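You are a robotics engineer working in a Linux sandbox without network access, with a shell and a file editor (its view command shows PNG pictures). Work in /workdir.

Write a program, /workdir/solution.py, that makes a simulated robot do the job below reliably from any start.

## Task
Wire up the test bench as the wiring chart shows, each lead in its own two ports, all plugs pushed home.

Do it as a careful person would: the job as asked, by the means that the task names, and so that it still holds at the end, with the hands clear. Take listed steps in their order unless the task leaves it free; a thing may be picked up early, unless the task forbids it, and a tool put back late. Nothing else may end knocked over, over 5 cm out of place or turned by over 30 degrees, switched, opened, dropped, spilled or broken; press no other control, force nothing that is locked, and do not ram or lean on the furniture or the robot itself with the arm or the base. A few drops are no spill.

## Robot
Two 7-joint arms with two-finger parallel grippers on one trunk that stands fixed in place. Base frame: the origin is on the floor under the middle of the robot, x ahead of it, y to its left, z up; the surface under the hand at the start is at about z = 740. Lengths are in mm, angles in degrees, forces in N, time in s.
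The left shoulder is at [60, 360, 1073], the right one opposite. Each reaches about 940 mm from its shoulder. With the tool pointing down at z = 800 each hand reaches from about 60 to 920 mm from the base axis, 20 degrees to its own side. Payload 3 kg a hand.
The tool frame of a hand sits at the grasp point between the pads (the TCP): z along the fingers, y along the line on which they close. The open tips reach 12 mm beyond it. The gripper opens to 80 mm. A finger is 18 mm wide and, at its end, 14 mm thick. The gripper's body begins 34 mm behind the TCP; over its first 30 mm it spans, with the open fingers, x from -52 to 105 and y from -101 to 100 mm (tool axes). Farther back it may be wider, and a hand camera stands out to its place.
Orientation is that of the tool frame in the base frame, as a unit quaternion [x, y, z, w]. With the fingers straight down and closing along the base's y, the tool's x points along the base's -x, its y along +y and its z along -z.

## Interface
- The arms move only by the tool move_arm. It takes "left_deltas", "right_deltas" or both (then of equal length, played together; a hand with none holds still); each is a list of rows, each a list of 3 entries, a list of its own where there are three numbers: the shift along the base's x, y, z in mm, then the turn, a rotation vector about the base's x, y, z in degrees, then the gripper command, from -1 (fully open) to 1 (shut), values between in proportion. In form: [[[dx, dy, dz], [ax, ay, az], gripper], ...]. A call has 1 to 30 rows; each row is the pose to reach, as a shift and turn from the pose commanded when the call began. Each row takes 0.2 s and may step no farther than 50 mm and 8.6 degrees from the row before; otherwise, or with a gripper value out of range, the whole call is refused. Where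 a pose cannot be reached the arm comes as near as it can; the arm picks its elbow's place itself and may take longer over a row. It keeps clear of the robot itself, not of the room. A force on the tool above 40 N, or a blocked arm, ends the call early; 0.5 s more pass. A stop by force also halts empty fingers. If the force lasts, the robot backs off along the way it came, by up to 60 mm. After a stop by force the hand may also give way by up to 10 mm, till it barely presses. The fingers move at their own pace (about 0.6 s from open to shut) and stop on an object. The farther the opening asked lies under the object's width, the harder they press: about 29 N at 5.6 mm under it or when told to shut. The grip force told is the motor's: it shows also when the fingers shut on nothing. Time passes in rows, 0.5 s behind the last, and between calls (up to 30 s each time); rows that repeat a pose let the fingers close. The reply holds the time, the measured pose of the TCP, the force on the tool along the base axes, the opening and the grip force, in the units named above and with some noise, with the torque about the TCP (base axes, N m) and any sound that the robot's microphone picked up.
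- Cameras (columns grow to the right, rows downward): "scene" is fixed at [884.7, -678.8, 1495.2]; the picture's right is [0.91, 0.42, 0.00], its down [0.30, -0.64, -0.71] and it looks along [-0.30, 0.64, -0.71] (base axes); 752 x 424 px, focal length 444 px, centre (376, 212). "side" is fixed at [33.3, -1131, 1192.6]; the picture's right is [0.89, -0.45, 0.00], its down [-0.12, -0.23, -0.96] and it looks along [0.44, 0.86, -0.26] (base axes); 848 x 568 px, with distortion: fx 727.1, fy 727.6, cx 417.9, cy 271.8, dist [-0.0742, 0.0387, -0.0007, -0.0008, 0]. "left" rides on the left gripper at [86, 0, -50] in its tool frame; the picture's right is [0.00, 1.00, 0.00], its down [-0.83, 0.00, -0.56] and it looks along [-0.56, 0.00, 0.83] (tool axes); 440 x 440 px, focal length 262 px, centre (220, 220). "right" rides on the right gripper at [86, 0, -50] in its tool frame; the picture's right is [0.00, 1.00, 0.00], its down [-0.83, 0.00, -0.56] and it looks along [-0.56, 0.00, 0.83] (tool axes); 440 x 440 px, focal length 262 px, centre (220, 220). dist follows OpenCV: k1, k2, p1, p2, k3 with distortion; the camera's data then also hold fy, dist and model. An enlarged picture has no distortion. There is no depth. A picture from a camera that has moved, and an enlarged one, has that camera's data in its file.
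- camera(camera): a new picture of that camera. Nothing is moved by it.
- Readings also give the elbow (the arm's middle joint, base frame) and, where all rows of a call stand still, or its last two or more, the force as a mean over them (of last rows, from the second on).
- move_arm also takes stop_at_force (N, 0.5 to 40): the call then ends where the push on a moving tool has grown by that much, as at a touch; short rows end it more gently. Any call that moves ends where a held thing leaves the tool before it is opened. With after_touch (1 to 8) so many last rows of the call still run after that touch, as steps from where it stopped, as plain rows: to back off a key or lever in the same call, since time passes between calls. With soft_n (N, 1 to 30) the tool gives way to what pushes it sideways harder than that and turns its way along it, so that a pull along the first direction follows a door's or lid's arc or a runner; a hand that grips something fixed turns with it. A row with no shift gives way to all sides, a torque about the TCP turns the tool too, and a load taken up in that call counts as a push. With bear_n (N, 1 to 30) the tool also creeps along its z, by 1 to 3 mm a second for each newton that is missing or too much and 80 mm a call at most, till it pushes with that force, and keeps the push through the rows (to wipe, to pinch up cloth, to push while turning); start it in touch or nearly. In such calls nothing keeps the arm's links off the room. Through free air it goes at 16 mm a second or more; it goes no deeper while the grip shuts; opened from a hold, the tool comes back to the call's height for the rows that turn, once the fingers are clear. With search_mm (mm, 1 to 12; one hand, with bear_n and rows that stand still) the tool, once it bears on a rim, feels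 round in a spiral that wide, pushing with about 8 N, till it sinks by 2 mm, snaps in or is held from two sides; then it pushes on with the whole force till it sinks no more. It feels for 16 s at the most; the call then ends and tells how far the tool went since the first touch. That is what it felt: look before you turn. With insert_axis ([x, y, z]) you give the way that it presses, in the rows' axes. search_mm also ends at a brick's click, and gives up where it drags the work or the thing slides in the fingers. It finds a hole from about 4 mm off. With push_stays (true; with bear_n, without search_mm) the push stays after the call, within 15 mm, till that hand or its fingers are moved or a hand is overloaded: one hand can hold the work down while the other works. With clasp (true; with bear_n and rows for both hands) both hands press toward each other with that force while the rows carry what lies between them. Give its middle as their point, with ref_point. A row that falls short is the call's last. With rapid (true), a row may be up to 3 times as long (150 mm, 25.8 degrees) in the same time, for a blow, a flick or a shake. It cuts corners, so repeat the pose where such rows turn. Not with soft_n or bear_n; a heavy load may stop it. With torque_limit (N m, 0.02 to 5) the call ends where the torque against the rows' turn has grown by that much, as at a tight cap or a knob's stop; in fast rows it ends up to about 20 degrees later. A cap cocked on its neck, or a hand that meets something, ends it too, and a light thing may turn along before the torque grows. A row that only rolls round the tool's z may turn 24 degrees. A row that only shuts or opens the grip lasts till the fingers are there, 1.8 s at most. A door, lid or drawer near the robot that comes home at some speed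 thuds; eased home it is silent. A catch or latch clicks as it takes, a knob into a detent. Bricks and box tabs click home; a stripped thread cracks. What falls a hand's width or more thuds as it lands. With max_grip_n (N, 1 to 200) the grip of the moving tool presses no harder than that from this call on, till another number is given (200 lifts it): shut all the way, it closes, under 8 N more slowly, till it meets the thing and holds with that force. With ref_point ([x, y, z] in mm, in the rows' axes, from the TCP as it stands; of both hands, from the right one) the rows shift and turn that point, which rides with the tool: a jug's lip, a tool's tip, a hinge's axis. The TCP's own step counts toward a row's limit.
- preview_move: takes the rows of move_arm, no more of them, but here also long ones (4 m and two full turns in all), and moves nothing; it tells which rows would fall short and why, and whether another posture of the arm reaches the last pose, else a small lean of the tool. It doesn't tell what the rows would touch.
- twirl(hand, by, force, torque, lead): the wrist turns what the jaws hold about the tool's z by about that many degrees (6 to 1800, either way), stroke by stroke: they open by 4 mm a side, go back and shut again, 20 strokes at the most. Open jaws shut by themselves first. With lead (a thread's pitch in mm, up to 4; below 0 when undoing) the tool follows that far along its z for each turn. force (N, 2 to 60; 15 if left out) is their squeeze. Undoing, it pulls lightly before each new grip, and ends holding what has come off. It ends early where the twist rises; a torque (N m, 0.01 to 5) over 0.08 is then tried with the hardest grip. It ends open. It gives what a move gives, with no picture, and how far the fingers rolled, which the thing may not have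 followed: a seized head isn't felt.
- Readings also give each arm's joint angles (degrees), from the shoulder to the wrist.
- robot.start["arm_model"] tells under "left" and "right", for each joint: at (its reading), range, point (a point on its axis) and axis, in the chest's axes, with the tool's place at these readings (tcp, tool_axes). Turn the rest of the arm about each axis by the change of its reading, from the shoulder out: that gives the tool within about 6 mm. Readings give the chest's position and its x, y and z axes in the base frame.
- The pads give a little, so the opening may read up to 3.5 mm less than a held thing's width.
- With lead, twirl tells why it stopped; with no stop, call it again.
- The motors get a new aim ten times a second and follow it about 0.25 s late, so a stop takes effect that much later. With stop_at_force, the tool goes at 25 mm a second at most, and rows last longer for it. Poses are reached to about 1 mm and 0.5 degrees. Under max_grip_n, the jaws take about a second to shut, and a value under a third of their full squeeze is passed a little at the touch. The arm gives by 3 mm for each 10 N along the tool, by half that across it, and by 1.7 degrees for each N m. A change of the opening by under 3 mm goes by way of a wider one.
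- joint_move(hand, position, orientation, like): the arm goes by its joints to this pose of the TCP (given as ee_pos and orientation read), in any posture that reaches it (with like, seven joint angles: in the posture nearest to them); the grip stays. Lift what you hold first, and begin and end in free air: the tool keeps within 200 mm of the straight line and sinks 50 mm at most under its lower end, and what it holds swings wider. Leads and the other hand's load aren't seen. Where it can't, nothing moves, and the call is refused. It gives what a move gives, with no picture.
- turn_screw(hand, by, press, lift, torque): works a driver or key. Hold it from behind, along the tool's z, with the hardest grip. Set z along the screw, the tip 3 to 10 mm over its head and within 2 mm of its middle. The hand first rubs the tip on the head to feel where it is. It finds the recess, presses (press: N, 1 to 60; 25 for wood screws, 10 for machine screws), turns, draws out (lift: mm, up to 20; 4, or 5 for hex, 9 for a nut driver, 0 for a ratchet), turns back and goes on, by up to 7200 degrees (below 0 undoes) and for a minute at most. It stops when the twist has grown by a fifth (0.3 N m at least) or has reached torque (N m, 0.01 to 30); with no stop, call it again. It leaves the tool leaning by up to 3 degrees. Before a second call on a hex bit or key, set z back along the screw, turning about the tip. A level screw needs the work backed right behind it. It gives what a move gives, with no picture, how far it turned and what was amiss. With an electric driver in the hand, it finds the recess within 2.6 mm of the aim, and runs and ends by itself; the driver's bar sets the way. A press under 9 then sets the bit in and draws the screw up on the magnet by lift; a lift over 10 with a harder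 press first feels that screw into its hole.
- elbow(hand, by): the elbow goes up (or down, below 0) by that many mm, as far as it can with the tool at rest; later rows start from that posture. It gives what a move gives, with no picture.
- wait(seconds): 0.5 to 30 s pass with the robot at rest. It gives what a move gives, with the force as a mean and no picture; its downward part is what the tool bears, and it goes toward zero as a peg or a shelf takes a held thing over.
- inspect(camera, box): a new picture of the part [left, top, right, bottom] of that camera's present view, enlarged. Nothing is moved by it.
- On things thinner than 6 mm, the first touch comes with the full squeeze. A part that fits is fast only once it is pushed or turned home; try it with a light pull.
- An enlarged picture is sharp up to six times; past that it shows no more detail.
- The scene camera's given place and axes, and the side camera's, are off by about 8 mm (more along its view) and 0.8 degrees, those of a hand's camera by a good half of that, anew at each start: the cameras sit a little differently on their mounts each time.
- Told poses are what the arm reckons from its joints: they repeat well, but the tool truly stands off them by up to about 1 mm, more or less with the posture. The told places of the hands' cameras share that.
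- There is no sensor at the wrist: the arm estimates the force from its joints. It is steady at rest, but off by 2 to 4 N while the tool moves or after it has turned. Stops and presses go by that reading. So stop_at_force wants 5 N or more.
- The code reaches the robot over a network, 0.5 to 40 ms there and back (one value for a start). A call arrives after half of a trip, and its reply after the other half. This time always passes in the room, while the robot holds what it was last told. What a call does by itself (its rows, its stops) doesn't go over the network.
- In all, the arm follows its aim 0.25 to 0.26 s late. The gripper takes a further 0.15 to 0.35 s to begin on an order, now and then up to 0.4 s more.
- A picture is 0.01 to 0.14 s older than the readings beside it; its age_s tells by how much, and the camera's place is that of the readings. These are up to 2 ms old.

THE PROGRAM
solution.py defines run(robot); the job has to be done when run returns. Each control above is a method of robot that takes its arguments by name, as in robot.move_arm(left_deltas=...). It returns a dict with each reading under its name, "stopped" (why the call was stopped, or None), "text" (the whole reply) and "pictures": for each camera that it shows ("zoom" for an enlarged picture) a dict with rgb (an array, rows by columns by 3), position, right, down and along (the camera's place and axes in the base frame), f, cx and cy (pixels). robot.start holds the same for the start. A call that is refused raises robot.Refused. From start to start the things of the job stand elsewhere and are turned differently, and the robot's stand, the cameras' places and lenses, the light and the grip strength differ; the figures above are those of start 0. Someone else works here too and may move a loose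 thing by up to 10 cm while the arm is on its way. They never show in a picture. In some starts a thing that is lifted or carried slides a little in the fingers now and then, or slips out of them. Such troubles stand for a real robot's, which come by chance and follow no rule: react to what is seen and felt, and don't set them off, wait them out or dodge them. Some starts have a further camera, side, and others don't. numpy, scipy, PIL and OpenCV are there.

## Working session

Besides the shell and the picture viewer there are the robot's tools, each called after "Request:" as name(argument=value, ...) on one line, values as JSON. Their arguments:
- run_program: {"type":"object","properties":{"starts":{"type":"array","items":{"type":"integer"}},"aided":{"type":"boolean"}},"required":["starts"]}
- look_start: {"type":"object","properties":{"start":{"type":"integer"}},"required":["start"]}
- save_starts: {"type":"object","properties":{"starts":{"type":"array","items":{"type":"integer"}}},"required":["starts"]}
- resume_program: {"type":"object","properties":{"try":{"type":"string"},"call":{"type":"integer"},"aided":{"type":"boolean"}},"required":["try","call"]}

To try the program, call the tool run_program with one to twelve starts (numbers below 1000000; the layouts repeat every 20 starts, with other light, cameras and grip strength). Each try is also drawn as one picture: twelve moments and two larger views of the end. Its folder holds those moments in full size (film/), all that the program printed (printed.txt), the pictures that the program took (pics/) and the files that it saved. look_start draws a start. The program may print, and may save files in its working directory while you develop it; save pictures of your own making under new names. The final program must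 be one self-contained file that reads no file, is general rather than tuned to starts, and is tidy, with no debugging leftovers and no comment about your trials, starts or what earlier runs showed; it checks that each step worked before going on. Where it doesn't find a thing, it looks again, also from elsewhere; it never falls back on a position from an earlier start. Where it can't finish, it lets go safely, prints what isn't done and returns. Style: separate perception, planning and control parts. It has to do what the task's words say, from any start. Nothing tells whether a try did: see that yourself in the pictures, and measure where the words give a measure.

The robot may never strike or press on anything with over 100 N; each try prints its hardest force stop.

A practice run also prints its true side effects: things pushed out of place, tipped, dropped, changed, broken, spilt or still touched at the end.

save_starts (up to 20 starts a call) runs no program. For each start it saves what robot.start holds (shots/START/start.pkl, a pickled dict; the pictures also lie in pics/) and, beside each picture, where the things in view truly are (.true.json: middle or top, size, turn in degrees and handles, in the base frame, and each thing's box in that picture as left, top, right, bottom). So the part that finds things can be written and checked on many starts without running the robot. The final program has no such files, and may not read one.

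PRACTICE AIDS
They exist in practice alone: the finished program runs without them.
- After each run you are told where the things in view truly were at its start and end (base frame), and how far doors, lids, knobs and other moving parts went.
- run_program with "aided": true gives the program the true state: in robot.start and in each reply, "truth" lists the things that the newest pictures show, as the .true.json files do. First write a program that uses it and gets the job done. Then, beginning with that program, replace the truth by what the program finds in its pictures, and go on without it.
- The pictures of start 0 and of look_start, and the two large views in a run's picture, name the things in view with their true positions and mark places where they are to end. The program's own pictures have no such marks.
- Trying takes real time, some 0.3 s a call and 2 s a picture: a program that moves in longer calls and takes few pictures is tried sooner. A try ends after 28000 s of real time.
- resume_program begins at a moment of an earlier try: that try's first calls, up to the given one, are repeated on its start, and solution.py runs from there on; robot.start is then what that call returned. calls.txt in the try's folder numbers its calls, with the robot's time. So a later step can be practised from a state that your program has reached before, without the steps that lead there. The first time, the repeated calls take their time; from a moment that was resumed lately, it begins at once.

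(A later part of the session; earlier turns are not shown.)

```bash
cd /workdir && cat parts/g_control.py parts/h_job.py
```

```text
# ----------------------------------------------------------------------------------------------
# Control: one hand
# ----------------------------------------------------------------------------------------------

SIDES = {"left": 1, "right": -1}
# Each posture of an arm: where it is entered, and the left arm's joint angles there.
POSTURES = {"plain": (tool_axes(), (5, 5, 5, 130, 0, 45, 5)),
            "leaning": (tool_axes(0, 42, True), (-19, 22, 20, 125, -145, 13, -42))}
SAFE_HEIGHT = TABLE + 190


class Hand:
    def __init__(self, robot, side):
        self.robot, self.side = robot, side
        self.mount, self.shifts = np.zeros(6), []
        self.posture, self.opening = "plain", 80.0
        self.heard_pop = False
        self.update(robot.start)

    def update(self, reply):
        self.tcp = vec(*reply[self.side + "_ee_pos"])
        self.axes = Rotation.from_quat(reply[self.side + "_orientation"]).as_matrix()
        self.width = reply[self.side + "_width"]
        self.text = reply.get("text") or ""
        self.stopped = reply.get("stopped")
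        self.heard_pop |= self.heard("pop")

    def heard(self, sound):
        return any("heard" in line and sound in line for line in self.text.splitlines())

    @property
    def pose(self):
        return self.tcp, self.axes

    def row(self, tcp, axes):
        spin = Rotation.from_matrix(axes @ self.axes.T).as_rotvec(degrees=True)
        return [(tcp - self.tcp).tolist(), spin.tolist(), 1 - self.opening / 40]

    def send(self, poses, **options):
        rows = [self.row(*pose) for pose in poses]
        self.update(self.robot.move_arm(**{self.side + "_deltas": rows}, **options))

    def steps(self, path, stride, swing):
        """A path cut into poses no farther apart than stride and swing."""
        poses = []
        for first, last in zip([self.pose] + path, path):
            spin = np.degrees(Rotation.from_matrix(last[1] @ first[1].T).magnitude())
            count = int(max(np.linalg.norm(last[0] - first[0]) / stride, spin / swing)) + 1
            poses += between(first, last, np.arange(1, count + 1) / count)
        return poses

    def follow(self, path, stride=40.0, **options):
        """Moves through the poses of a path; True if the last one was reached."""
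        poses = self.steps(path, stride, 7.5)
        while poses:
            count = 1
            while count < min(len(poses), 30) and np.trace(poses[count][1] @ self.axes.T) > -0.6:
                count += 1
            self.send(poses[:count], **options)
            if self.stopped or not self.is_at(poses[count - 1], 6.0):
                return False
            poses = poses[count:]
        return True

    def is_at(self, pose, slack):
        spin = Rotation.from_matrix(pose[1] @ self.axes.T).magnitude()
        return np.linalg.norm(pose[0] - self.tcp) < slack and np.degrees(spin) < slack / 2

    def can_follow(self, path):
        rows = [self.row(*pose) for pose in self.steps(path, 400, 65)]
        for last, row in zip(rows, rows[1:]):
            if np.linalg.norm(np.subtract(row[1], last[1])) > 180:
                row[1] = (np.array(row[1]) * (1 - 360 / np.linalg.norm(row[1]))).tolist()
        return "fall short" not in self.robot.preview_move(**{self.side + "_deltas": rows})["text"]

    def grip(self, opening):
        self.opening = opening
        self.send([self.pose])

    def rise(self, height=SAFE_HEIGHT):
        return [(self.tcp + max(0.0, height - self.tcp[2]) * UP, self.axes)]

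    def travel(self, tcp, axes):
        """Goes to a pose over the top of everything on the bench."""
        height = max(min(SAFE_HEIGHT, tcp[2] + 40), min(self.tcp[2], tcp[2]))
        return self.follow(self.rise(height) + [(tcp + max(0.0, height - tcp[2]) * UP, axes), (tcp, axes)])

    def take_posture(self, posture):
        if posture == self.posture:
            return True
        sign = SIDES[self.side]
        axes, joints = POSTURES[posture]
        for place in (vec(540, sign * 230, 1010), vec(500, sign * 330, 1050)):
            self.travel(place, POSTURES[self.posture][0])
            try:
                self.update(self.robot.joint_move(
                    hand=self.side, position=place.tolist(), orientation=Rotation.from_matrix(axes).as_quat().tolist(),
                    like=(np.array(joints) * np.resize([sign, 1], 7)).tolist()))
            except self.robot.Refused:
                continue
            if self.is_at((place, axes), 10.0):
                self.posture = posture
                return True
        return False

    def park(self):
        self.opening = 80.0
        self.take_posture("plain")
        self.travel(vec(420, SIDES[self.side] * 590, 1040), POSTURES[self.posture][0])

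    def picture(self, box=None):
        if box is None:
            reply = self.robot.camera(camera=self.side)
        else:
            reply = self.robot.inspect(camera=self.side, box=[int(edge) for edge in box])
        picture = next(iter(reply["pictures"].values()))
        self.shifts.append(make_view(picture, self.width).tcp - self.tcp)
        return picture

    def view_of(self, picture):
        return make_view(picture, self.width, self.mount, np.median(self.shifts[-5:], axis=0))

    def look(self, points=None):
        """A view from where the hand is, enlarged to hold just these points if any are given."""
        if points is None:
            return self.view_of(self.picture())
        pixels = project_tool({"f": 262.0, "cx": 220, "cy": 220}, (points - self.tcp) @ self.axes, self.mount)
        size = np.clip(np.ptp(pixels, axis=0).max() + 12, 90, 438)
        low = np.clip((pixels.min(0) + pixels.max(0) - size) / 2, 0, 439 - size).astype(int)
        return self.view_of(self.picture(np.r_[low, low + int(size)]))

    def calibrate(self):
        """Finds the camera's true place from the pads at three openings."""
        shots = [(self.picture(), self.width)]
        for opening, box in ((42, (100, 200, 340, 440)), (16, (130, 250, 310, 430))):
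            self.grip(opening)
            shots.append((self.picture(box), self.width))
        self.grip(80)
        mount = fit_mount(shots)
        if mount is not None:
            self.mount = mount
        return mount is not None


# ----------------------------------------------------------------------------------------------
# Control: the job
# ----------------------------------------------------------------------------------------------

class NotFound(Exception):
    pass


class Job:
    MAX_STEPS, MAX_ATTEMPTS = 80, 14

    def __init__(self, robot):
        self.hands = {side: Hand(robot, side) for side in SIDES}
        self.hand = None
        self.bench = None

    def use(self, side):
        """Makes that hand the working one; the other waits out of its way."""
        if self.hand is not self.hands[side]:
            self.hands["left" if side == "right" else "right"].park()
            self.hand = self.hands[side]
        return self.hand

    # ---- Getting to know the bench

    def calibrate(self, side):
        hand = self.use(side)
        for y, tilt in ((170, 27), (330, 10), (250, -15)):
            hand.travel(vec(520, SIDES[side] * y, 1100), tool_axes(0, tilt))
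            if hand.calibrate():
                return
        raise NotFound(f"the {side} camera could not be calibrated")

    def locate_row(self):
        hand = self.use("left")
        for x, y in ((500, 0), (500, 200), (500, -150), (620, 50), (400, 50)):
            hand.travel(vec(x, y, 1030), tool_axes(0, 8))
            row = find_row(hand.look())
            if row is not None:
                return row
        raise NotFound("the devices were not found")

    def read_wiring(self, row):
        hand = self.use("left")
        for back, y in ((150, -60), (190, 40), (120, -140)):
            hand.travel(row.to_base((-back, y, 1120)), tool_axes(row.yaw, 27))
            guess = Frame(row.to_base((180, -50, 0)), row.yaw)
            chart = find_chart(hand.look(), guess, (80, 240, 0), 2.5, range(-18, 19, 2))
            if chart is None:
                continue
            view = hand.look(chart.to_base(chart_points(vec(-215, 215, -215, 215), vec(100, 100, 230, 230))))
            chart = find_chart(view, chart, (16, 5, 10), 1.0, np.arange(-2, 2.1, 0.5))
            colours = chart and read_chart(view, chart)
            if colours:
                return chart, colours
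        raise NotFound("the chart could not be read")

    def view_device(self, device, frame, back=0.0, aside=0.0):
        hand = self.use(device.hand)
        hand.opening = 80.0
        place, tilt = ((-40, -5), (5, -18))[device.plane != "front"]
        hand.travel(frame.to_base((place - back, aside, 915)), tool_axes(frame.yaw, tilt))
        return hand.look(frame.to_base(corners((-55, -device.extent[0] - 20, 760), (20, device.extent[0] + 20, 790))
                                       if device.plane == "front" else
                                       corners((-55, -device.extent[0] - 15, 772), (110, device.extent[0] + 15, 772))))

    def locate_device(self, device, row):
        frame = Frame(row.to_base((0, device.row_y, 0)), row.yaw)
        for back, aside in ((0, 0), (50, 0), (30, 40), (30, -40)):
            view = self.view_device(device, frame, back, aside)
            score, found = match_device(view, device, frame, (30, 30), 1.0)
            score, found = match_device(view, device, found, (3, 3), 0.25)
            if score > 0.35:
                return found
        raise NotFound(f"the {device.name} was not found")

    def survey(self):
        self.calibrate("right")
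        self.calibrate("left")
        row = self.locate_row()
        chart, colours = self.read_wiring(row)
        frames = {device.name: self.locate_device(device, row) for device in DEVICES}
        run = frames[DEVICES[0].name].origin - frames[DEVICES[-1].name].origin
        yaw = bearing(run) - 90
        origin = np.mean([frames[device.name].origin - device.row_y * heading(yaw + 90) for device in DEVICES], axis=0)
        self.bench = Bench(Frame(origin, yaw), frames, chart, colours)

    # ---- Keeping track of the leads

    def look_down_at(self, point, height, points=None):
        self.hand.opening = 80.0
        self.hand.travel(*viewing_pose(self.bench, point, height, self.hand.posture))
        return self.hand.look(points)

    def overview(self, across, depth=120.0):
        middle = self.bench.row.to_base((-depth, across, TABLE))
        self.bench.take_in(self.look_down_at(middle, 235), middle, vec(210, 270), 1.0)

    def search(self, side, again=0):
        """Looks over the part of the table where that hand's leads lie, from other places if again."""
        self.use(side).take_posture("plain")
        for across in (-30, 240) if side == "left" else (-390, -170):
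            self.overview(across + (0, 60, -60)[again % 3], (120, 190, 70)[again % 3])

    def close_look(self, plug):
        """The move (plug, port) for this plug as seen from just above it, or None if it isn't there."""
        view = self.look_down_at(plug.centre, 115, plug.centre + corners((-85, -85, 0), (85, 85, 0)))
        self.bench.take_in(view, plug.centre, vec(95, 95), 0.5)
        near = [(seen, port) for seen, port in pair_up(self.bench, self.bench.open_ports())
                if seen.colour == plug.colour and np.linalg.norm(seen.centre - plug.centre) < 35]
        return min(near, key=lambda move: np.linalg.norm(move[0].centre - plug.centre), default=None)

    # ---- Handling a plug

    def close_on(self, pose, grasp, squarely=True):
        """Lowers the fingers to a pose and closes them; True if they then hold what the grasp is for."""
        hand = self.hand
        hand.opening = grasp.opening
        above, near = raised(pose, 75, 15)
        if hand.follow([(above[0] * vec(1, 1, 0) + hand.tcp[2] * UP, above[1]), above, near], 25):
            hand.follow([pose], 2.5, stop_at_force=8)
            if hand.stopped:
                hand.follow(raised(hand.pose, 0.4))
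            grasp.floor += hand.tcp[2] - pose[0][2]
            if not squarely or grasp.floor < (SHAPES[grasp.kind].height - 1.4 if grasp.tilt < 30 else 3.0):
                hand.grip(0)
                if self.holding(grasp) if squarely else 0.9 < hand.width < SHAPES[grasp.kind].held + 4:
                    return True
        self.let_go(max(grasp.opening, hand.width + 6))
        return False

    def holding(self, grasp):
        return abs(self.hand.width - SHAPES[grasp.kind].held) < 1.1

    def let_go(self, opening):
        hand = self.hand
        hand.grip(opening)
        hand.follow([(hand.tcp - 22 * hand.axes[:, 2], hand.axes)], 8)
        hand.follow(hand.rise(TABLE + 110), 25)

    def lay_down(self, port, plug, taken_at):
        """Lays what the hand holds on a free spot."""
        hand = self.hand
        path = resting_path(self.bench, plug, port, taken_at, hand.pose)
        if hand.follow(path, 12):
            hand.follow(raised(path[-1], -14.5), 2.5, stop_at_force=8)
        self.let_go(hand.width + 12)

    def shift(self, port, plug):
        """Draws a plug, by its body or its cable, to a free place where it can be taken squarely."""
        hand = self.hand
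        choice = shifting_grasp(self.bench, plug, port)
        if choice is None or not hand.take_posture("plain"):
            return
        part, grasp = choice
        pose = grasp.pick_pose(part)
        port.tried.append(pose[0])
        if self.close_on(pose, grasp, squarely=False):
            back = np.clip(250 - self.bench.depth(hand.tcp), 0, 25) * heading(self.bench.row.yaw)
            hand.follow([(hand.tcp + 6 * UP - back, hand.axes)], 8)
            self.lay_down(port, plug, pose)
            port.awkward = False

    def press_home(self, port, grasp):
        """Feels the held plug into its port; True once it has clicked in."""
        hand, ahead, metal = self.hand, port.axes[:, 0], SHAPES[port.kind].metal
        for search in (4, 7):
            hand.follow([grasp.port_pose(port, metal + STANDOFF)], 3, stop_at_force=8)
            if not self.holding(grasp):
                return False
            hand.send([hand.pose] * 3, bear_n=15, search_mm=search, insert_axis=ahead.tolist())
            short = (grasp.port_pose(port)[0] - hand.tcp) @ ahead
            if hand.heard("snap") and short < 12:
                return True
            hand.follow([(hand.tcp - max(metal + STANDOFF + 4 - short, 8) * ahead, hand.axes)], 4)
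        return False

    def unroll(self, tilt, height):
        """Backs away from the devices and rolls the leaning hand level again."""
        hand, bench = self.hand, self.bench
        level = rolled(bench, hand.tcp, tilt, [0])[0][1]
        angle = (90 - bearing(level.T @ hand.axes[:, 0])) % 360 - 90
        place = hand.rise(height)[0][0] - max(0, 100 - bench.depth(hand.tcp)) * heading(bench.row.yaw)
        hand.follow(hand.rise(height) + rolled(bench, place, tilt, np.linspace(angle, 0, 4)), 25)

    def plug_in(self, port, plug, grasp):
        """Takes a plug to its port; where that fails, the plug is left on the table."""
        hand, bench = self.hand, self.bench
        pose = grasp.pick_pose(plug)
        way = raised(pose, 75, 0) + carry_path(bench, port, grasp, pose) + [grasp.port_pose(port)]
        if not hand.can_follow(way) or not self.close_on(pose, grasp):
            port.awkward = True
            return
        pose = hand.pose
        lift, *path = carry_path(bench, port, grasp, pose)
        port.filled = (hand.follow([lift], 8) and self.holding(grasp) and hand.follow(path, 20)
                       and self.press_home(port, grasp))
        if port.filled:
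            bench.loose.remove(plug)
        keeps = not port.filled and hand.width > 1.5
        if not keeps:
            self.let_go(plug.shape.width + 7)
        if port.upright:
            self.unroll(grasp.tilt, TABLE + (115 if keeps else 165))
        if keeps:
            away = max(0.0, 90 - bench.depth(hand.tcp)) * heading(bench.row.yaw)
            hand.follow([(hand.rise(TABLE + 65)[0][0] - away, hand.axes)], 15)
            self.lay_down(port, plug, pose)

    def work_on(self, plug, port):
        """One attempt at a port: plugs its plug in if that can be taken as it lies, or else shifts it."""
        def direct(plug, port):
            return plugging_grasp(bench, plug, port) if plug.score > 0 and not port.awkward else None
        bench, hand = self.bench, self.use(port.device.hand)
        port.attempts += 1
        hand.take_posture(port.posture if direct(plug, port) else "plain")
        move = self.close_look(plug)
        if move is not None:
            move[1].attempts += move[1] is not port
            plug, port = move
            grasp = direct(plug, port)
            if grasp and hand.take_posture(port.posture):
                self.plug_in(port, plug, grasp)
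            else:
                self.shift(port, plug)
        self.overview(bench.across((plug.centre + port.place) / 2))

    # ---- Checking the result

    def press_again(self, port, out):
        """Pushes a plug home that seems to stand out of its port; False if the fingers find none there."""
        hand, holds = self.hand, holds_for(self.bench, port)
        if not holds or not hand.take_posture(port.posture):
            return True
        grasp = replace(holds[0], gap=3.5)
        hand.follow(hand.rise())
        if not self.close_on(grasp.port_pose(port, out), grasp):
            return False
        hand.send([hand.pose] * 10, bear_n=15, insert_axis=port.axes[:, 0].tolist())
        if not hand.heard("snap") and out < 4.5:
            port.flush = out
        self.let_go(grasp.opening)
        return True

    def measure(self, ports):
        """How far each of a device's plugs stands out, as seen from above; None for an empty port."""
        bench, hand = self.bench, self.use(ports[0].device.hand)
        points = np.concatenate([port.plug_box().corners(35) for port in ports])
        middle = np.mean([port.place for port in ports], axis=0)
        hand.take_posture("plain")
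        view = self.look_down_at(middle - 25 * heading(bench.row.yaw), 175, points)
        return [seating(view, [box.corners(1.0) for box in bench.fixed], port) for port in ports]

    def check(self):
        """Looks at every filled port; True if all their plugs are home."""
        sound = True
        for hand in self.hands.values():
            hand.heard_pop = False
        for device in DEVICES if self.hand.side == "left" else DEVICES[::-1]:
            ports = [port for port in self.bench.ports if port.device is device and port.filled]
            for port, out in zip(ports, self.measure(ports) if ports else []):
                if out is not None and out < port.flush + 2.5:
                    continue
                sound = False
                port.attempts += 1
                port.filled = (out is not None and out < SHAPES[port.kind].metal
                               and port.attempts < self.MAX_ATTEMPTS and self.press_again(port, out))
                if not port.filled:
                    self.overview(self.bench.across(port.place))
        return sound

    def wire(self):
        bench, searches = self.bench, 0
        self.search("right")
        self.search("left")
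        for _ in range(self.MAX_STEPS):
            if any(hand.heard_pop for hand in self.hands.values()):
                self.check()
            ports = [port for port in bench.open_ports() if port.attempts < self.MAX_ATTEMPTS]
            moves = pair_up(bench, ports)
            if moves:
                self.work_on(*first_move(bench, moves, self.hand.side, self.hand.posture))
            elif ports and searches < 6:
                searches += 1
                self.search(ports[0].device.hand, searches)
            elif self.check():
                break

    def finish(self):
        """Lets go, if anything is still held, and takes both hands away from the bench."""
        if self.hand is not None and self.hand.opening == 0:
            self.let_go(self.hand.width + 8)
        for hand in sorted(self.hands.values(), key=lambda hand: hand is not self.hand):
            hand.park()


def run(robot):
    job = Job(robot)
    try:
        job.survey()
        job.wire()
    except (NotFound, robot.Refused) as problem:
        print(f"Stopped early: {problem}.")
    job.finish()
    if job.bench is None:
        print("Not done: no lead is plugged in.")
    for port in job.bench.open_ports() if job.bench else []:
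        print(f"Not done: the {port.colour} lead is not in {port.name}.")
```

```bash
cd /workdir && cat t27.py; echo ------; cat debug.py; echo ------; cat dev.py; echo ------; cat lg.py; echo -----; cat t17.py; echo ----; cat t28.py; ls; ls runs | tail -30
```

```text
exec(open('/workdir/dev.py').read())
D=[d for d in pickle.load(open('curves.pkl','rb')) if len(d[3])>1100]
def elastica(a,b,both,L,rest,width,N=20):
    side=-np.sign(b[1]-a[1]);s=(np.arange(N)+.5)/N
    hair=side*np.pi*np.clip((s-.5)/width+.5,0,1)
    th=np.pi+hair;Dm=np.diff(np.eye(N),axis=0);K=Dm.T@Dm;K0=K.copy();K[0,0]+=4;g0=np.zeros(N);g0[0]=4*np.pi
    if both: K[-1,-1]+=4;g0[-1]=4*(np.pi+side*np.pi)
    g0=g0+rest*K0@hair;l=L/N
    for _ in range(25):
        J=np.array([-np.sin(th),np.cos(th)]);miss=(b-a)[:2]/l-(np.cos(th).sum(),np.sin(th).sum())
        step=np.linalg.solve(np.block([[K+0.05*np.eye(N),J.T],[J,np.zeros((2,2))]]),np.r_[g0-K@th,miss])[:N]
        th=th+step*min(1,.4/np.abs(step).max())
    return a[:2]+np.r_[[[0,0]],np.cumsum(l*np.c_[np.cos(th),np.sin(th)],0)]
for both in (1,0):
    S=[(e[0][0]-(25,0,0),e[1][0]-(25*both,0,0),cKDTree(obs[::3,:2])) for r,c,e,obs,y2,old in D if (e[1][1] is None)==both]
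    for L in (400,412) if both else (405,417,):
      for rest,width in ((0,.3),(.3,.3),(.5,.3),(.8,.3),(.5,.2),(.8,.4),(1,.3)):
        e=np.array([t.query(elastica(a,b,both,L,rest,width)[2:-1])[0] for a,b,t in S])
        print(both,L,rest,width,f'{np.minimum(e,35).mean():.1f}',np.percentile(np.percentile(e,90,axis=1),[25,50,75,90]))
------


# ==== development hooks ====
import pickle as _pk, time as _tm, traceback as _tb
np.set_printoptions(suppress=True, precision=1, linewidth=200)
_S = dict(n=0, t=0, truth=None, views=[], t0=_tm.time())
_log = open('log.txt', 'w')
def _p(*a):
    print(f"[{_S['n']} t{_S['t']:.0f}]", *a, flush=True, file=_log)
    if a[0].startswith('RESULT'): print(*a)
class _Spy:
    def __init__(s, r): s.r = r; s.start = r.start; s.Refused = r.Refused
    def __getattr__(s, k):
        def f(**kw):
            _S['n'] += 1
            if _tm.time() - _S['t0'] > 1500: _p('RESULT timeout'); raise TimeoutError
            try: o = getattr(s.r, k)(**kw)
            except s.r.Refused as e: _p('REFUSED', k, e); raise
            _S['t'] = o.get('time_s', _S['t']); _S['truth'] = o.get('truth') or _S['truth']; _S['joints'] = o.get('left_joint angles', _S.get('joints'))
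            ex = [l[:150] for l in (o.get('text') or '').split('\n') if l and not l.startswith(('left_', 'right_', 'chest', 'time_s', 'left joints', 'right joints', 'stops so far')) and 'every row is in' not in l]
            if ex and k not in ('camera', 'inspect'): _p('  ~', k, ' | '.join(ex).replace('the commanded pose is now the measured one', '').replace('stopped in row 3 ', '').replace('it sank and bears again, or is held from two sides', 'sank').replace('tool went since the first touch', 'went'))
            return o
        return f
def _wrap(cls, name, show):
    old = getattr(cls, name)
    def f(s, *a, **k):
        r = old(s, *a, **k); m = show(s, r, *a)
        if m: _p(name, m)
        return r
    setattr(cls, name, f)
def _pl(p): return p and f"{p.colour}/{p.kind[-1]} {p.centre[:2]} {p.yaw:.0f} s{p.score:.2f}"
def _tr(colour, at):
    T = [t for t in _S['truth'] or [] if t['name'] == colour + ' plug']
    if not T: return ''
    t = min(T, key=lambda t: np.linalg.norm(at - t['centre'])); return f"true {t['centre']} yaw{wrap(t['yaw']+90):.0f} tilt{t['tilt']}"
def _view(s, v, pic):
    _S['views'].append((_S['n'], s.side, v, _S['truth']))
_wrap(Hand, 'view_of', _view)
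_wrap(Hand, 'calibrate', lambda s, r: f"{s.side} {r} {s.mount}")
_wrap(Job, 'locate_device', lambda s, r, d, row: f"{d.name} {r.origin[:2]}")
_wrap(Job, 'read_wiring', lambda s, r, row: f"{row.origin} {row.yaw} {r[1]}")
_wrap(Job, 'close_look', lambda s, r, p: f"{r and _pl(r[0])} {_tr(p.colour, p.centre)}")
_wrap(Job, 'close_on', lambda s, r, p, g, *a: f"{r} {g.kind} {g.posture} tilt{g.tilt} lead{g.lead} floor{g.floor:.1f} gap{g.gap} skew{g.skew:.0f} at {p[0][:2]} shut{_S.get('shut')}")
_wrap(Hand, 'grip', lambda s, r, o: _S.update(shut=s.width if o == 0 else _S.get('shut')))
_wrap(Job, 'press_home', lambda s, r, p, g: f"{p.name} {r} off {(s.hand.tcp-g.port_pose(p)[0])@p.axes} w{s.hand.width}")
_wrap(Job, 'lay_down', lambda s, r, *a: f"{s.hand.tcp}")
_wrap(Job, 'measure', lambda s, r, ps: f"{[(p.name, o if o is None else round(float(o), 1)) for p, o in zip(ps, r)]}")
_wrap(Job, 'unroll', lambda s, r, *a: f"{_S.get('joints')}")
_wrap(Job, 'search', lambda s, r, *a: f"{len(s.bench.loose)} {' '.join(p.colour[:3]+p.kind[-1]+'%d'%(p.score*100) for p in s.bench.loose)}")
_do = Job.work_on
def _do2(s, plug, port):
    _p('STEP', port.name, port.posture, _pl(plug), 'try', port.attempts, 'awk' * port.awkward, 'loose', len(s.bench.loose), '/', len(s.bench.open_ports()), f"real{_tm.time()-_S['t0']:.0f} cpu{_tm.process_time():.0f}")
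    _S.setdefault('benches', []).append((_S['n'], _pk.dumps(_plain(s.bench)))); return _do(s, plug, port)
Job.work_on = _do2
def _plain(o):
    if isinstance(o, (list, tuple)): return type(o)(_plain(x) for x in o)
    if isinstance(o, dict): return {k: _plain(v) for k, v in o.items()}
    if hasattr(o, '__dict__'): return dict(_cls=type(o).__name__, **_plain(o.__dict__))
    return o
_fin = Job.finish
def _fin2(s):
    if s.bench is not None:
        _S.setdefault('benches', []).append((_S['n'], _pk.dumps(_plain(s.bench))))
        _p('RESULT filled', sum(p.filled for p in s.bench.ports), 'attempts', sum(p.attempts for p in s.bench.ports), f"real{_tm.time()-_S['t0']:.0f}")
    _fin(s)
Job.finish = _fin2
_run = run
def run(robot):
    try: _run(_Spy(robot))
    except TimeoutError: pass
    except Exception: _tb.print_exc(file=__import__('sys').stdout)
    _pk.dump((_plain(_S['views']), _S.get('benches')), open('dbg.pkl', 'wb'))
------
import glob,pickle,sys,time
for _f in sorted(glob.glob('/workdir/parts/*.py')): exec(compile(open(_f).read(),_f,'exec'))
from data import log
from mont import mont
np.set_printoptions(suppress=True,precision=2,linewidth=200)
def views(s):
    L=log(s);M=pickle.load(open('/workdir/mounts.pkl','rb'));out=[]
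    for l in L:
        sd=l['side'];B=[make_view(x['pic'],0).tcp-np.array(x['st'][sd+'_ee_pos']) for x in L if x['side']==sd]
        out.append(make_view(l['pic'],l['st'][sd+'_width'],M[2*s+(sd=='right')],np.median(B,0)))
    return out
def topview(v,x1,y1,h,w,s=1.,z=745.):
    I,J=np.mgrid[:h,:w];return v.sample(np.stack([x1-I*s,y1-J*s,0*I+z],-1))
def save(n,im): cv2.imwrite(f'/workdir/v/{n}.png',np.ascontiguousarray(im[...,::-1] if im.ndim==3 else im))
def _obj(o):
    if isinstance(o,(list,tuple)): return type(o)(_obj(x) for x in o)
    if isinstance(o,dict):
        if '_cls' in o:
            c=globals()[o['_cls']];r=c.__new__(c);r.__dict__.update({k:_obj(v) for k,v in o.items() if k!='_cls'});return r
        return {k:_obj(v) for k,v in o.items()}
    return o
def dbg(run):
    d=glob.glob(f'/workdir/runs/{run}*/dbg.pkl')[0];V,B=pickle.load(open(d,'rb'))
    return {n:(_obj(v),sd,t) for n,sd,v,t in V},{n:_obj(pickle.loads(b)) for n,b in B or []}
def sheet(name,ims,cols=4,size=440):
    out=[]
    for lab,im in ims:
        im=cv2.resize(np.ascontiguousarray(im),(size,int(size*im.shape[0]/im.shape[1])),interpolation=cv2.INTER_AREA).copy();cv2.putText(im,str(lab),(4,18),0,.6,(255,255,0),2);out.append(im)
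    h=max(i.shape[0] for i in out);out=[np.pad(i,((0,h-i.shape[0]),(0,0),(0,0))) for i in out]
    while len(out)%cols: out.append(0*out[0])
    save(name,np.vstack([np.hstack(out[i:i+cols]) for i in range(0,len(out),cols)]))
------
import re,sys
# one line per step
run=sys.argv[1];lo=int(sys.argv[2]) if len(sys.argv)>2 else 0;hi=int(sys.argv[3]) if len(sys.argv)>3 else 9999
out=[];cur=None
for l in open(f'/workdir/runs/{run}/log.txt'):
    m=re.match(r'\[(\d+) t(\d+)\]\s+(.*)',l)
    if not m: continue
    n=int(m[1]);t=re.sub(r'\s+',' ',m[3]).replace('[ ','[').replace(' ]',']');t=re.sub(r'(\d)\.\d*(?=[ \]])',r'\1',t) if not t.startswith(('close_on','press_home','measure','STEP','close_look')) else t
    def xy(s): return ','.join(str(round(float(v))) for v in s.split())
    if t.startswith('STEP'):
        k=re.match(r'STEP (.*) (plain|leaning) (\w+)/(\w) \[(.*?)\] (-?\d+) s([\d.]+) try (\d+) (awk)?',t)
        cur=[n,f"{n} {k[1].split()[-1]} {k[3][:3]}{k[4]} {xy(k[5])} {k[6]}° s{k[7][1:]} #{k[8]}{' awk' if k[9] else ''}"];out.append(cur);continue
    if cur is None: continue
    if t.startswith('close_look'):
        k=re.match(r'close_look (\w+)/(\w) \[(.*?)\] (-?\d+) s([\d.]+)',t);z=re.search(r'true \[(.*?)\] yaw(-?\d+) tilt(\d+)',t)
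        cur[1]+=f" |{n} "+(f"{k[2]} {xy(k[3])} {k[4]}° s{k[5][1:]}" if k else 'NONE')+(f" (z{z[1].split(',')[2].strip()[:3]} {z[2]}°)" if z else '')
    elif t.startswith('close_on'):
        k=re.match(r'close_on (\w+) (\S+) (\w+) tilt(\d+) lead([\d.]+) floor(-?[\d.]+) gap([\d.]+) skew(-?\d+) at \[(.*?)\] shut(\S+)',t)
        cur[1]+=f" |{'OK' if k[1]=='True' else 'no'} {'cable@'+xy(k[9]) if k[2]=='cable' else k[3][0]+k[4]+' l'+k[5]} f{k[6]} w{k[10]}"
    elif t.startswith('press_home'):
        k=re.match(r'press_home .* (True|False) off (\[.*\]) w(\S+)',t);cur[1]+=' |IN' if k[1]=='True' else f' |FAIL {k[2]} w{k[3]}'
    elif t.startswith('lay_down'): cur[1]+=' |laid '+xy(t[10:-1]).rsplit(',',1)[0]
    elif t.startswith('measure'):
        bad=[f'{a}:{b}' for a,b in re.findall(r"\('(.*?)', (\S+?)\)",t) if b=='None' or float(b)>2];cur[1]+=f' |m{n}'+(' '+' '.join(bad) if bad else '')
    elif t.startswith('~'):
        if 'snap' in t: continue
        if 'heard' in t: cur[1]+=f" |{n} "+re.search(r'heard: [^|]*',t)[0].upper()
        elif 'out of reach' in t: cur[1]+=f' |{n} short'+('' if 'stretched' in t else ' '+t[t.find('(row'):][8:40])
        elif 'went' in t: cur[1]+=f" |{n} went"+re.search(r'\[.*?\]',t)[0]
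        elif 'preview' in t: cur[1]+=' |unreachable'
        elif 'passed its limit' in t: cur[1]+=f' |{n} FORCE'+re.search(r'at (\d+)',t)[1]
        else: cur[1]+=f' |{n} '+t[11:70]
    elif t.startswith(('RESULT','search','REFUSED')): cur[1]+=f' |{n} '+t[:60]
good=0
for n,t in out:
    if not lo<=n<=hi: continue
    if re.fullmatch(r'[^|]*#0 \|[^|]*\|OK [^|]*\|IN',re.sub(r' \|\d+ short(?= \||$)','',t)) and len(sys.argv)<5: print(t.split()[0]+':'+t.split()[1],end=' ');good=1
    else: print(('\n' if good else '')+t);good=0
print()
-----
exec(open('/workdir/dev.py').read())
rows=pickle.load(open('rows.pkl','rb'))
cols=['black','red','black','red','blue','yellow','blue','yellow','white','green','orange','white','green','orange']
for s in map(int,sys.argv[1:]):
    t=time.time();V=views(s);r=rows[s]-(3,0,0);row=Frame(r,0.)
    bench=Bench(row,{d.name:Frame(r+(0,d.row_y,0),0.) for d in DEVICES},Frame(r+(170,-50,0),0.),cols)
    for k in (6,7,1,0): bench.take_in(V[k],vec(r[0]-120,V[k].eye[1],740),vec(210,270),1.)
    t1=time.time();out=[];mode=('left','plain')
    mv=pair_up(bench,bench.open_ports());pl,po=first_move(bench,mv,*mode);t2=time.time()
    for pl,po in mv:
        g=plugging_grasp(bench,pl,po) if pl.score else None
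        if g: out.append(f"{po.name.split()[1]}"+('^' if g.floor>2 else ''))
        else:
            c=shifting_grasp(bench,pl,po);pp=c and c[1].pick_pose(c[0]);w=c and resting_path(bench,pl,po,pp,(pp[0]+6*UP,pp[1]));out.append(str(w and (w[-1][0]-pp[0]).round()));out.append(f"[{po.name.split()[1]} {'guess' if not pl.score else ''} d{bench.depth(pl.centre):.0f} "+(f"{c[1].kind[0]}{c[1].lead:.0f} {np.linalg.norm(c[0].centre-pl.centre):.0f} c{crowding(*c,*obstacles(bench,c[0])):.0f}]" if c else 'NONE]'))
    print(s,len(bench.loose),'first',first_move(bench,mv,*mode)[1].name,' '.join(out),f'{t1-t:.0f} {t2-t1:.1f} {time.time()-t2:.0f}',flush=True)
----
exec(open('/workdir/dev.py').read())
ims=[]
PAL=dict(black=(0,0,0),red=(255,0,0),blue=(0,0,255),yellow=(220,200,0),white=(170,170,170),green=(0,170,0),orange=(255,128,0))
for r in sys.argv[1:]:
    V,B=dbg(r);n=sorted(B)[4];b=B[n];v=V[n][0]
    b.leads={c:np.zeros((0,3)) for c in COLOURS}
    b.take_in(v,vec(b.row.origin[0]-120,v.eye[1],740),vec(210,270),1.)
    x1,y1=b.row.origin[0]+15,v.eye[1]+200
    im=topview(v,x1,y1,300,400).copy();m=np.full_like(im,255)
    for c,P in b.leads.items():
        u=np.c_[x1-P[:,0],y1-P[:,1]].round().astype(int);u=u[(u>=0).all(1)&(u[:,0]<300)&(u[:,1]<400)];m[u[:,0],u[:,1]]=PAL[c]
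    ims+=[(r[4:],im),('',m)]
sheet('a',ims,4,400)
__pycache__
ba0.py
build.sh
cal0.pkl
calF.pkl
curves.pkl
data.py
debug.py
dev.py
drag.pkl
e1.py
ed.py
g1.py
g2.py
g3.py
g4.py
g5.py
g6.py
gauge.pkl
helpers.py
kin.py
lg.py
lg.sh
mont.py
mounts.pkl
parts
parts_v1
parts_v2
pics
plane.pkl
rows.pkl
runs
shots
showlog.py
solution.py
start0
sv.py
t1.py
t10.py
t11.py
t12.py
t13.py
t14.py
t15.py
t16.py
t17.py
t18.py
t19.py
t2.py
t20.py
t21.py
t22.py
t23.py
t24.py
t25.py
t26.py
t27.py
t28.py
t3.py
t4.py
t5.py
t6.py
t7.py
t8.py
t9.py
t_cal.py
truth.pkl
v
010_start10
010_start11
010_start12
010_start13
010_start14
010_start15
010_start16
010_start17
010_start18
010_start19
011_start0
012_start0
013_start0
013_start1
013_start13
013_start14
013_start18
013_start7
014_start20
014_start22
014_start23
014_start24
014_start25
014_start26
014_start28
014_start29
014_start30
014_start31
014_start32
014_start35
```

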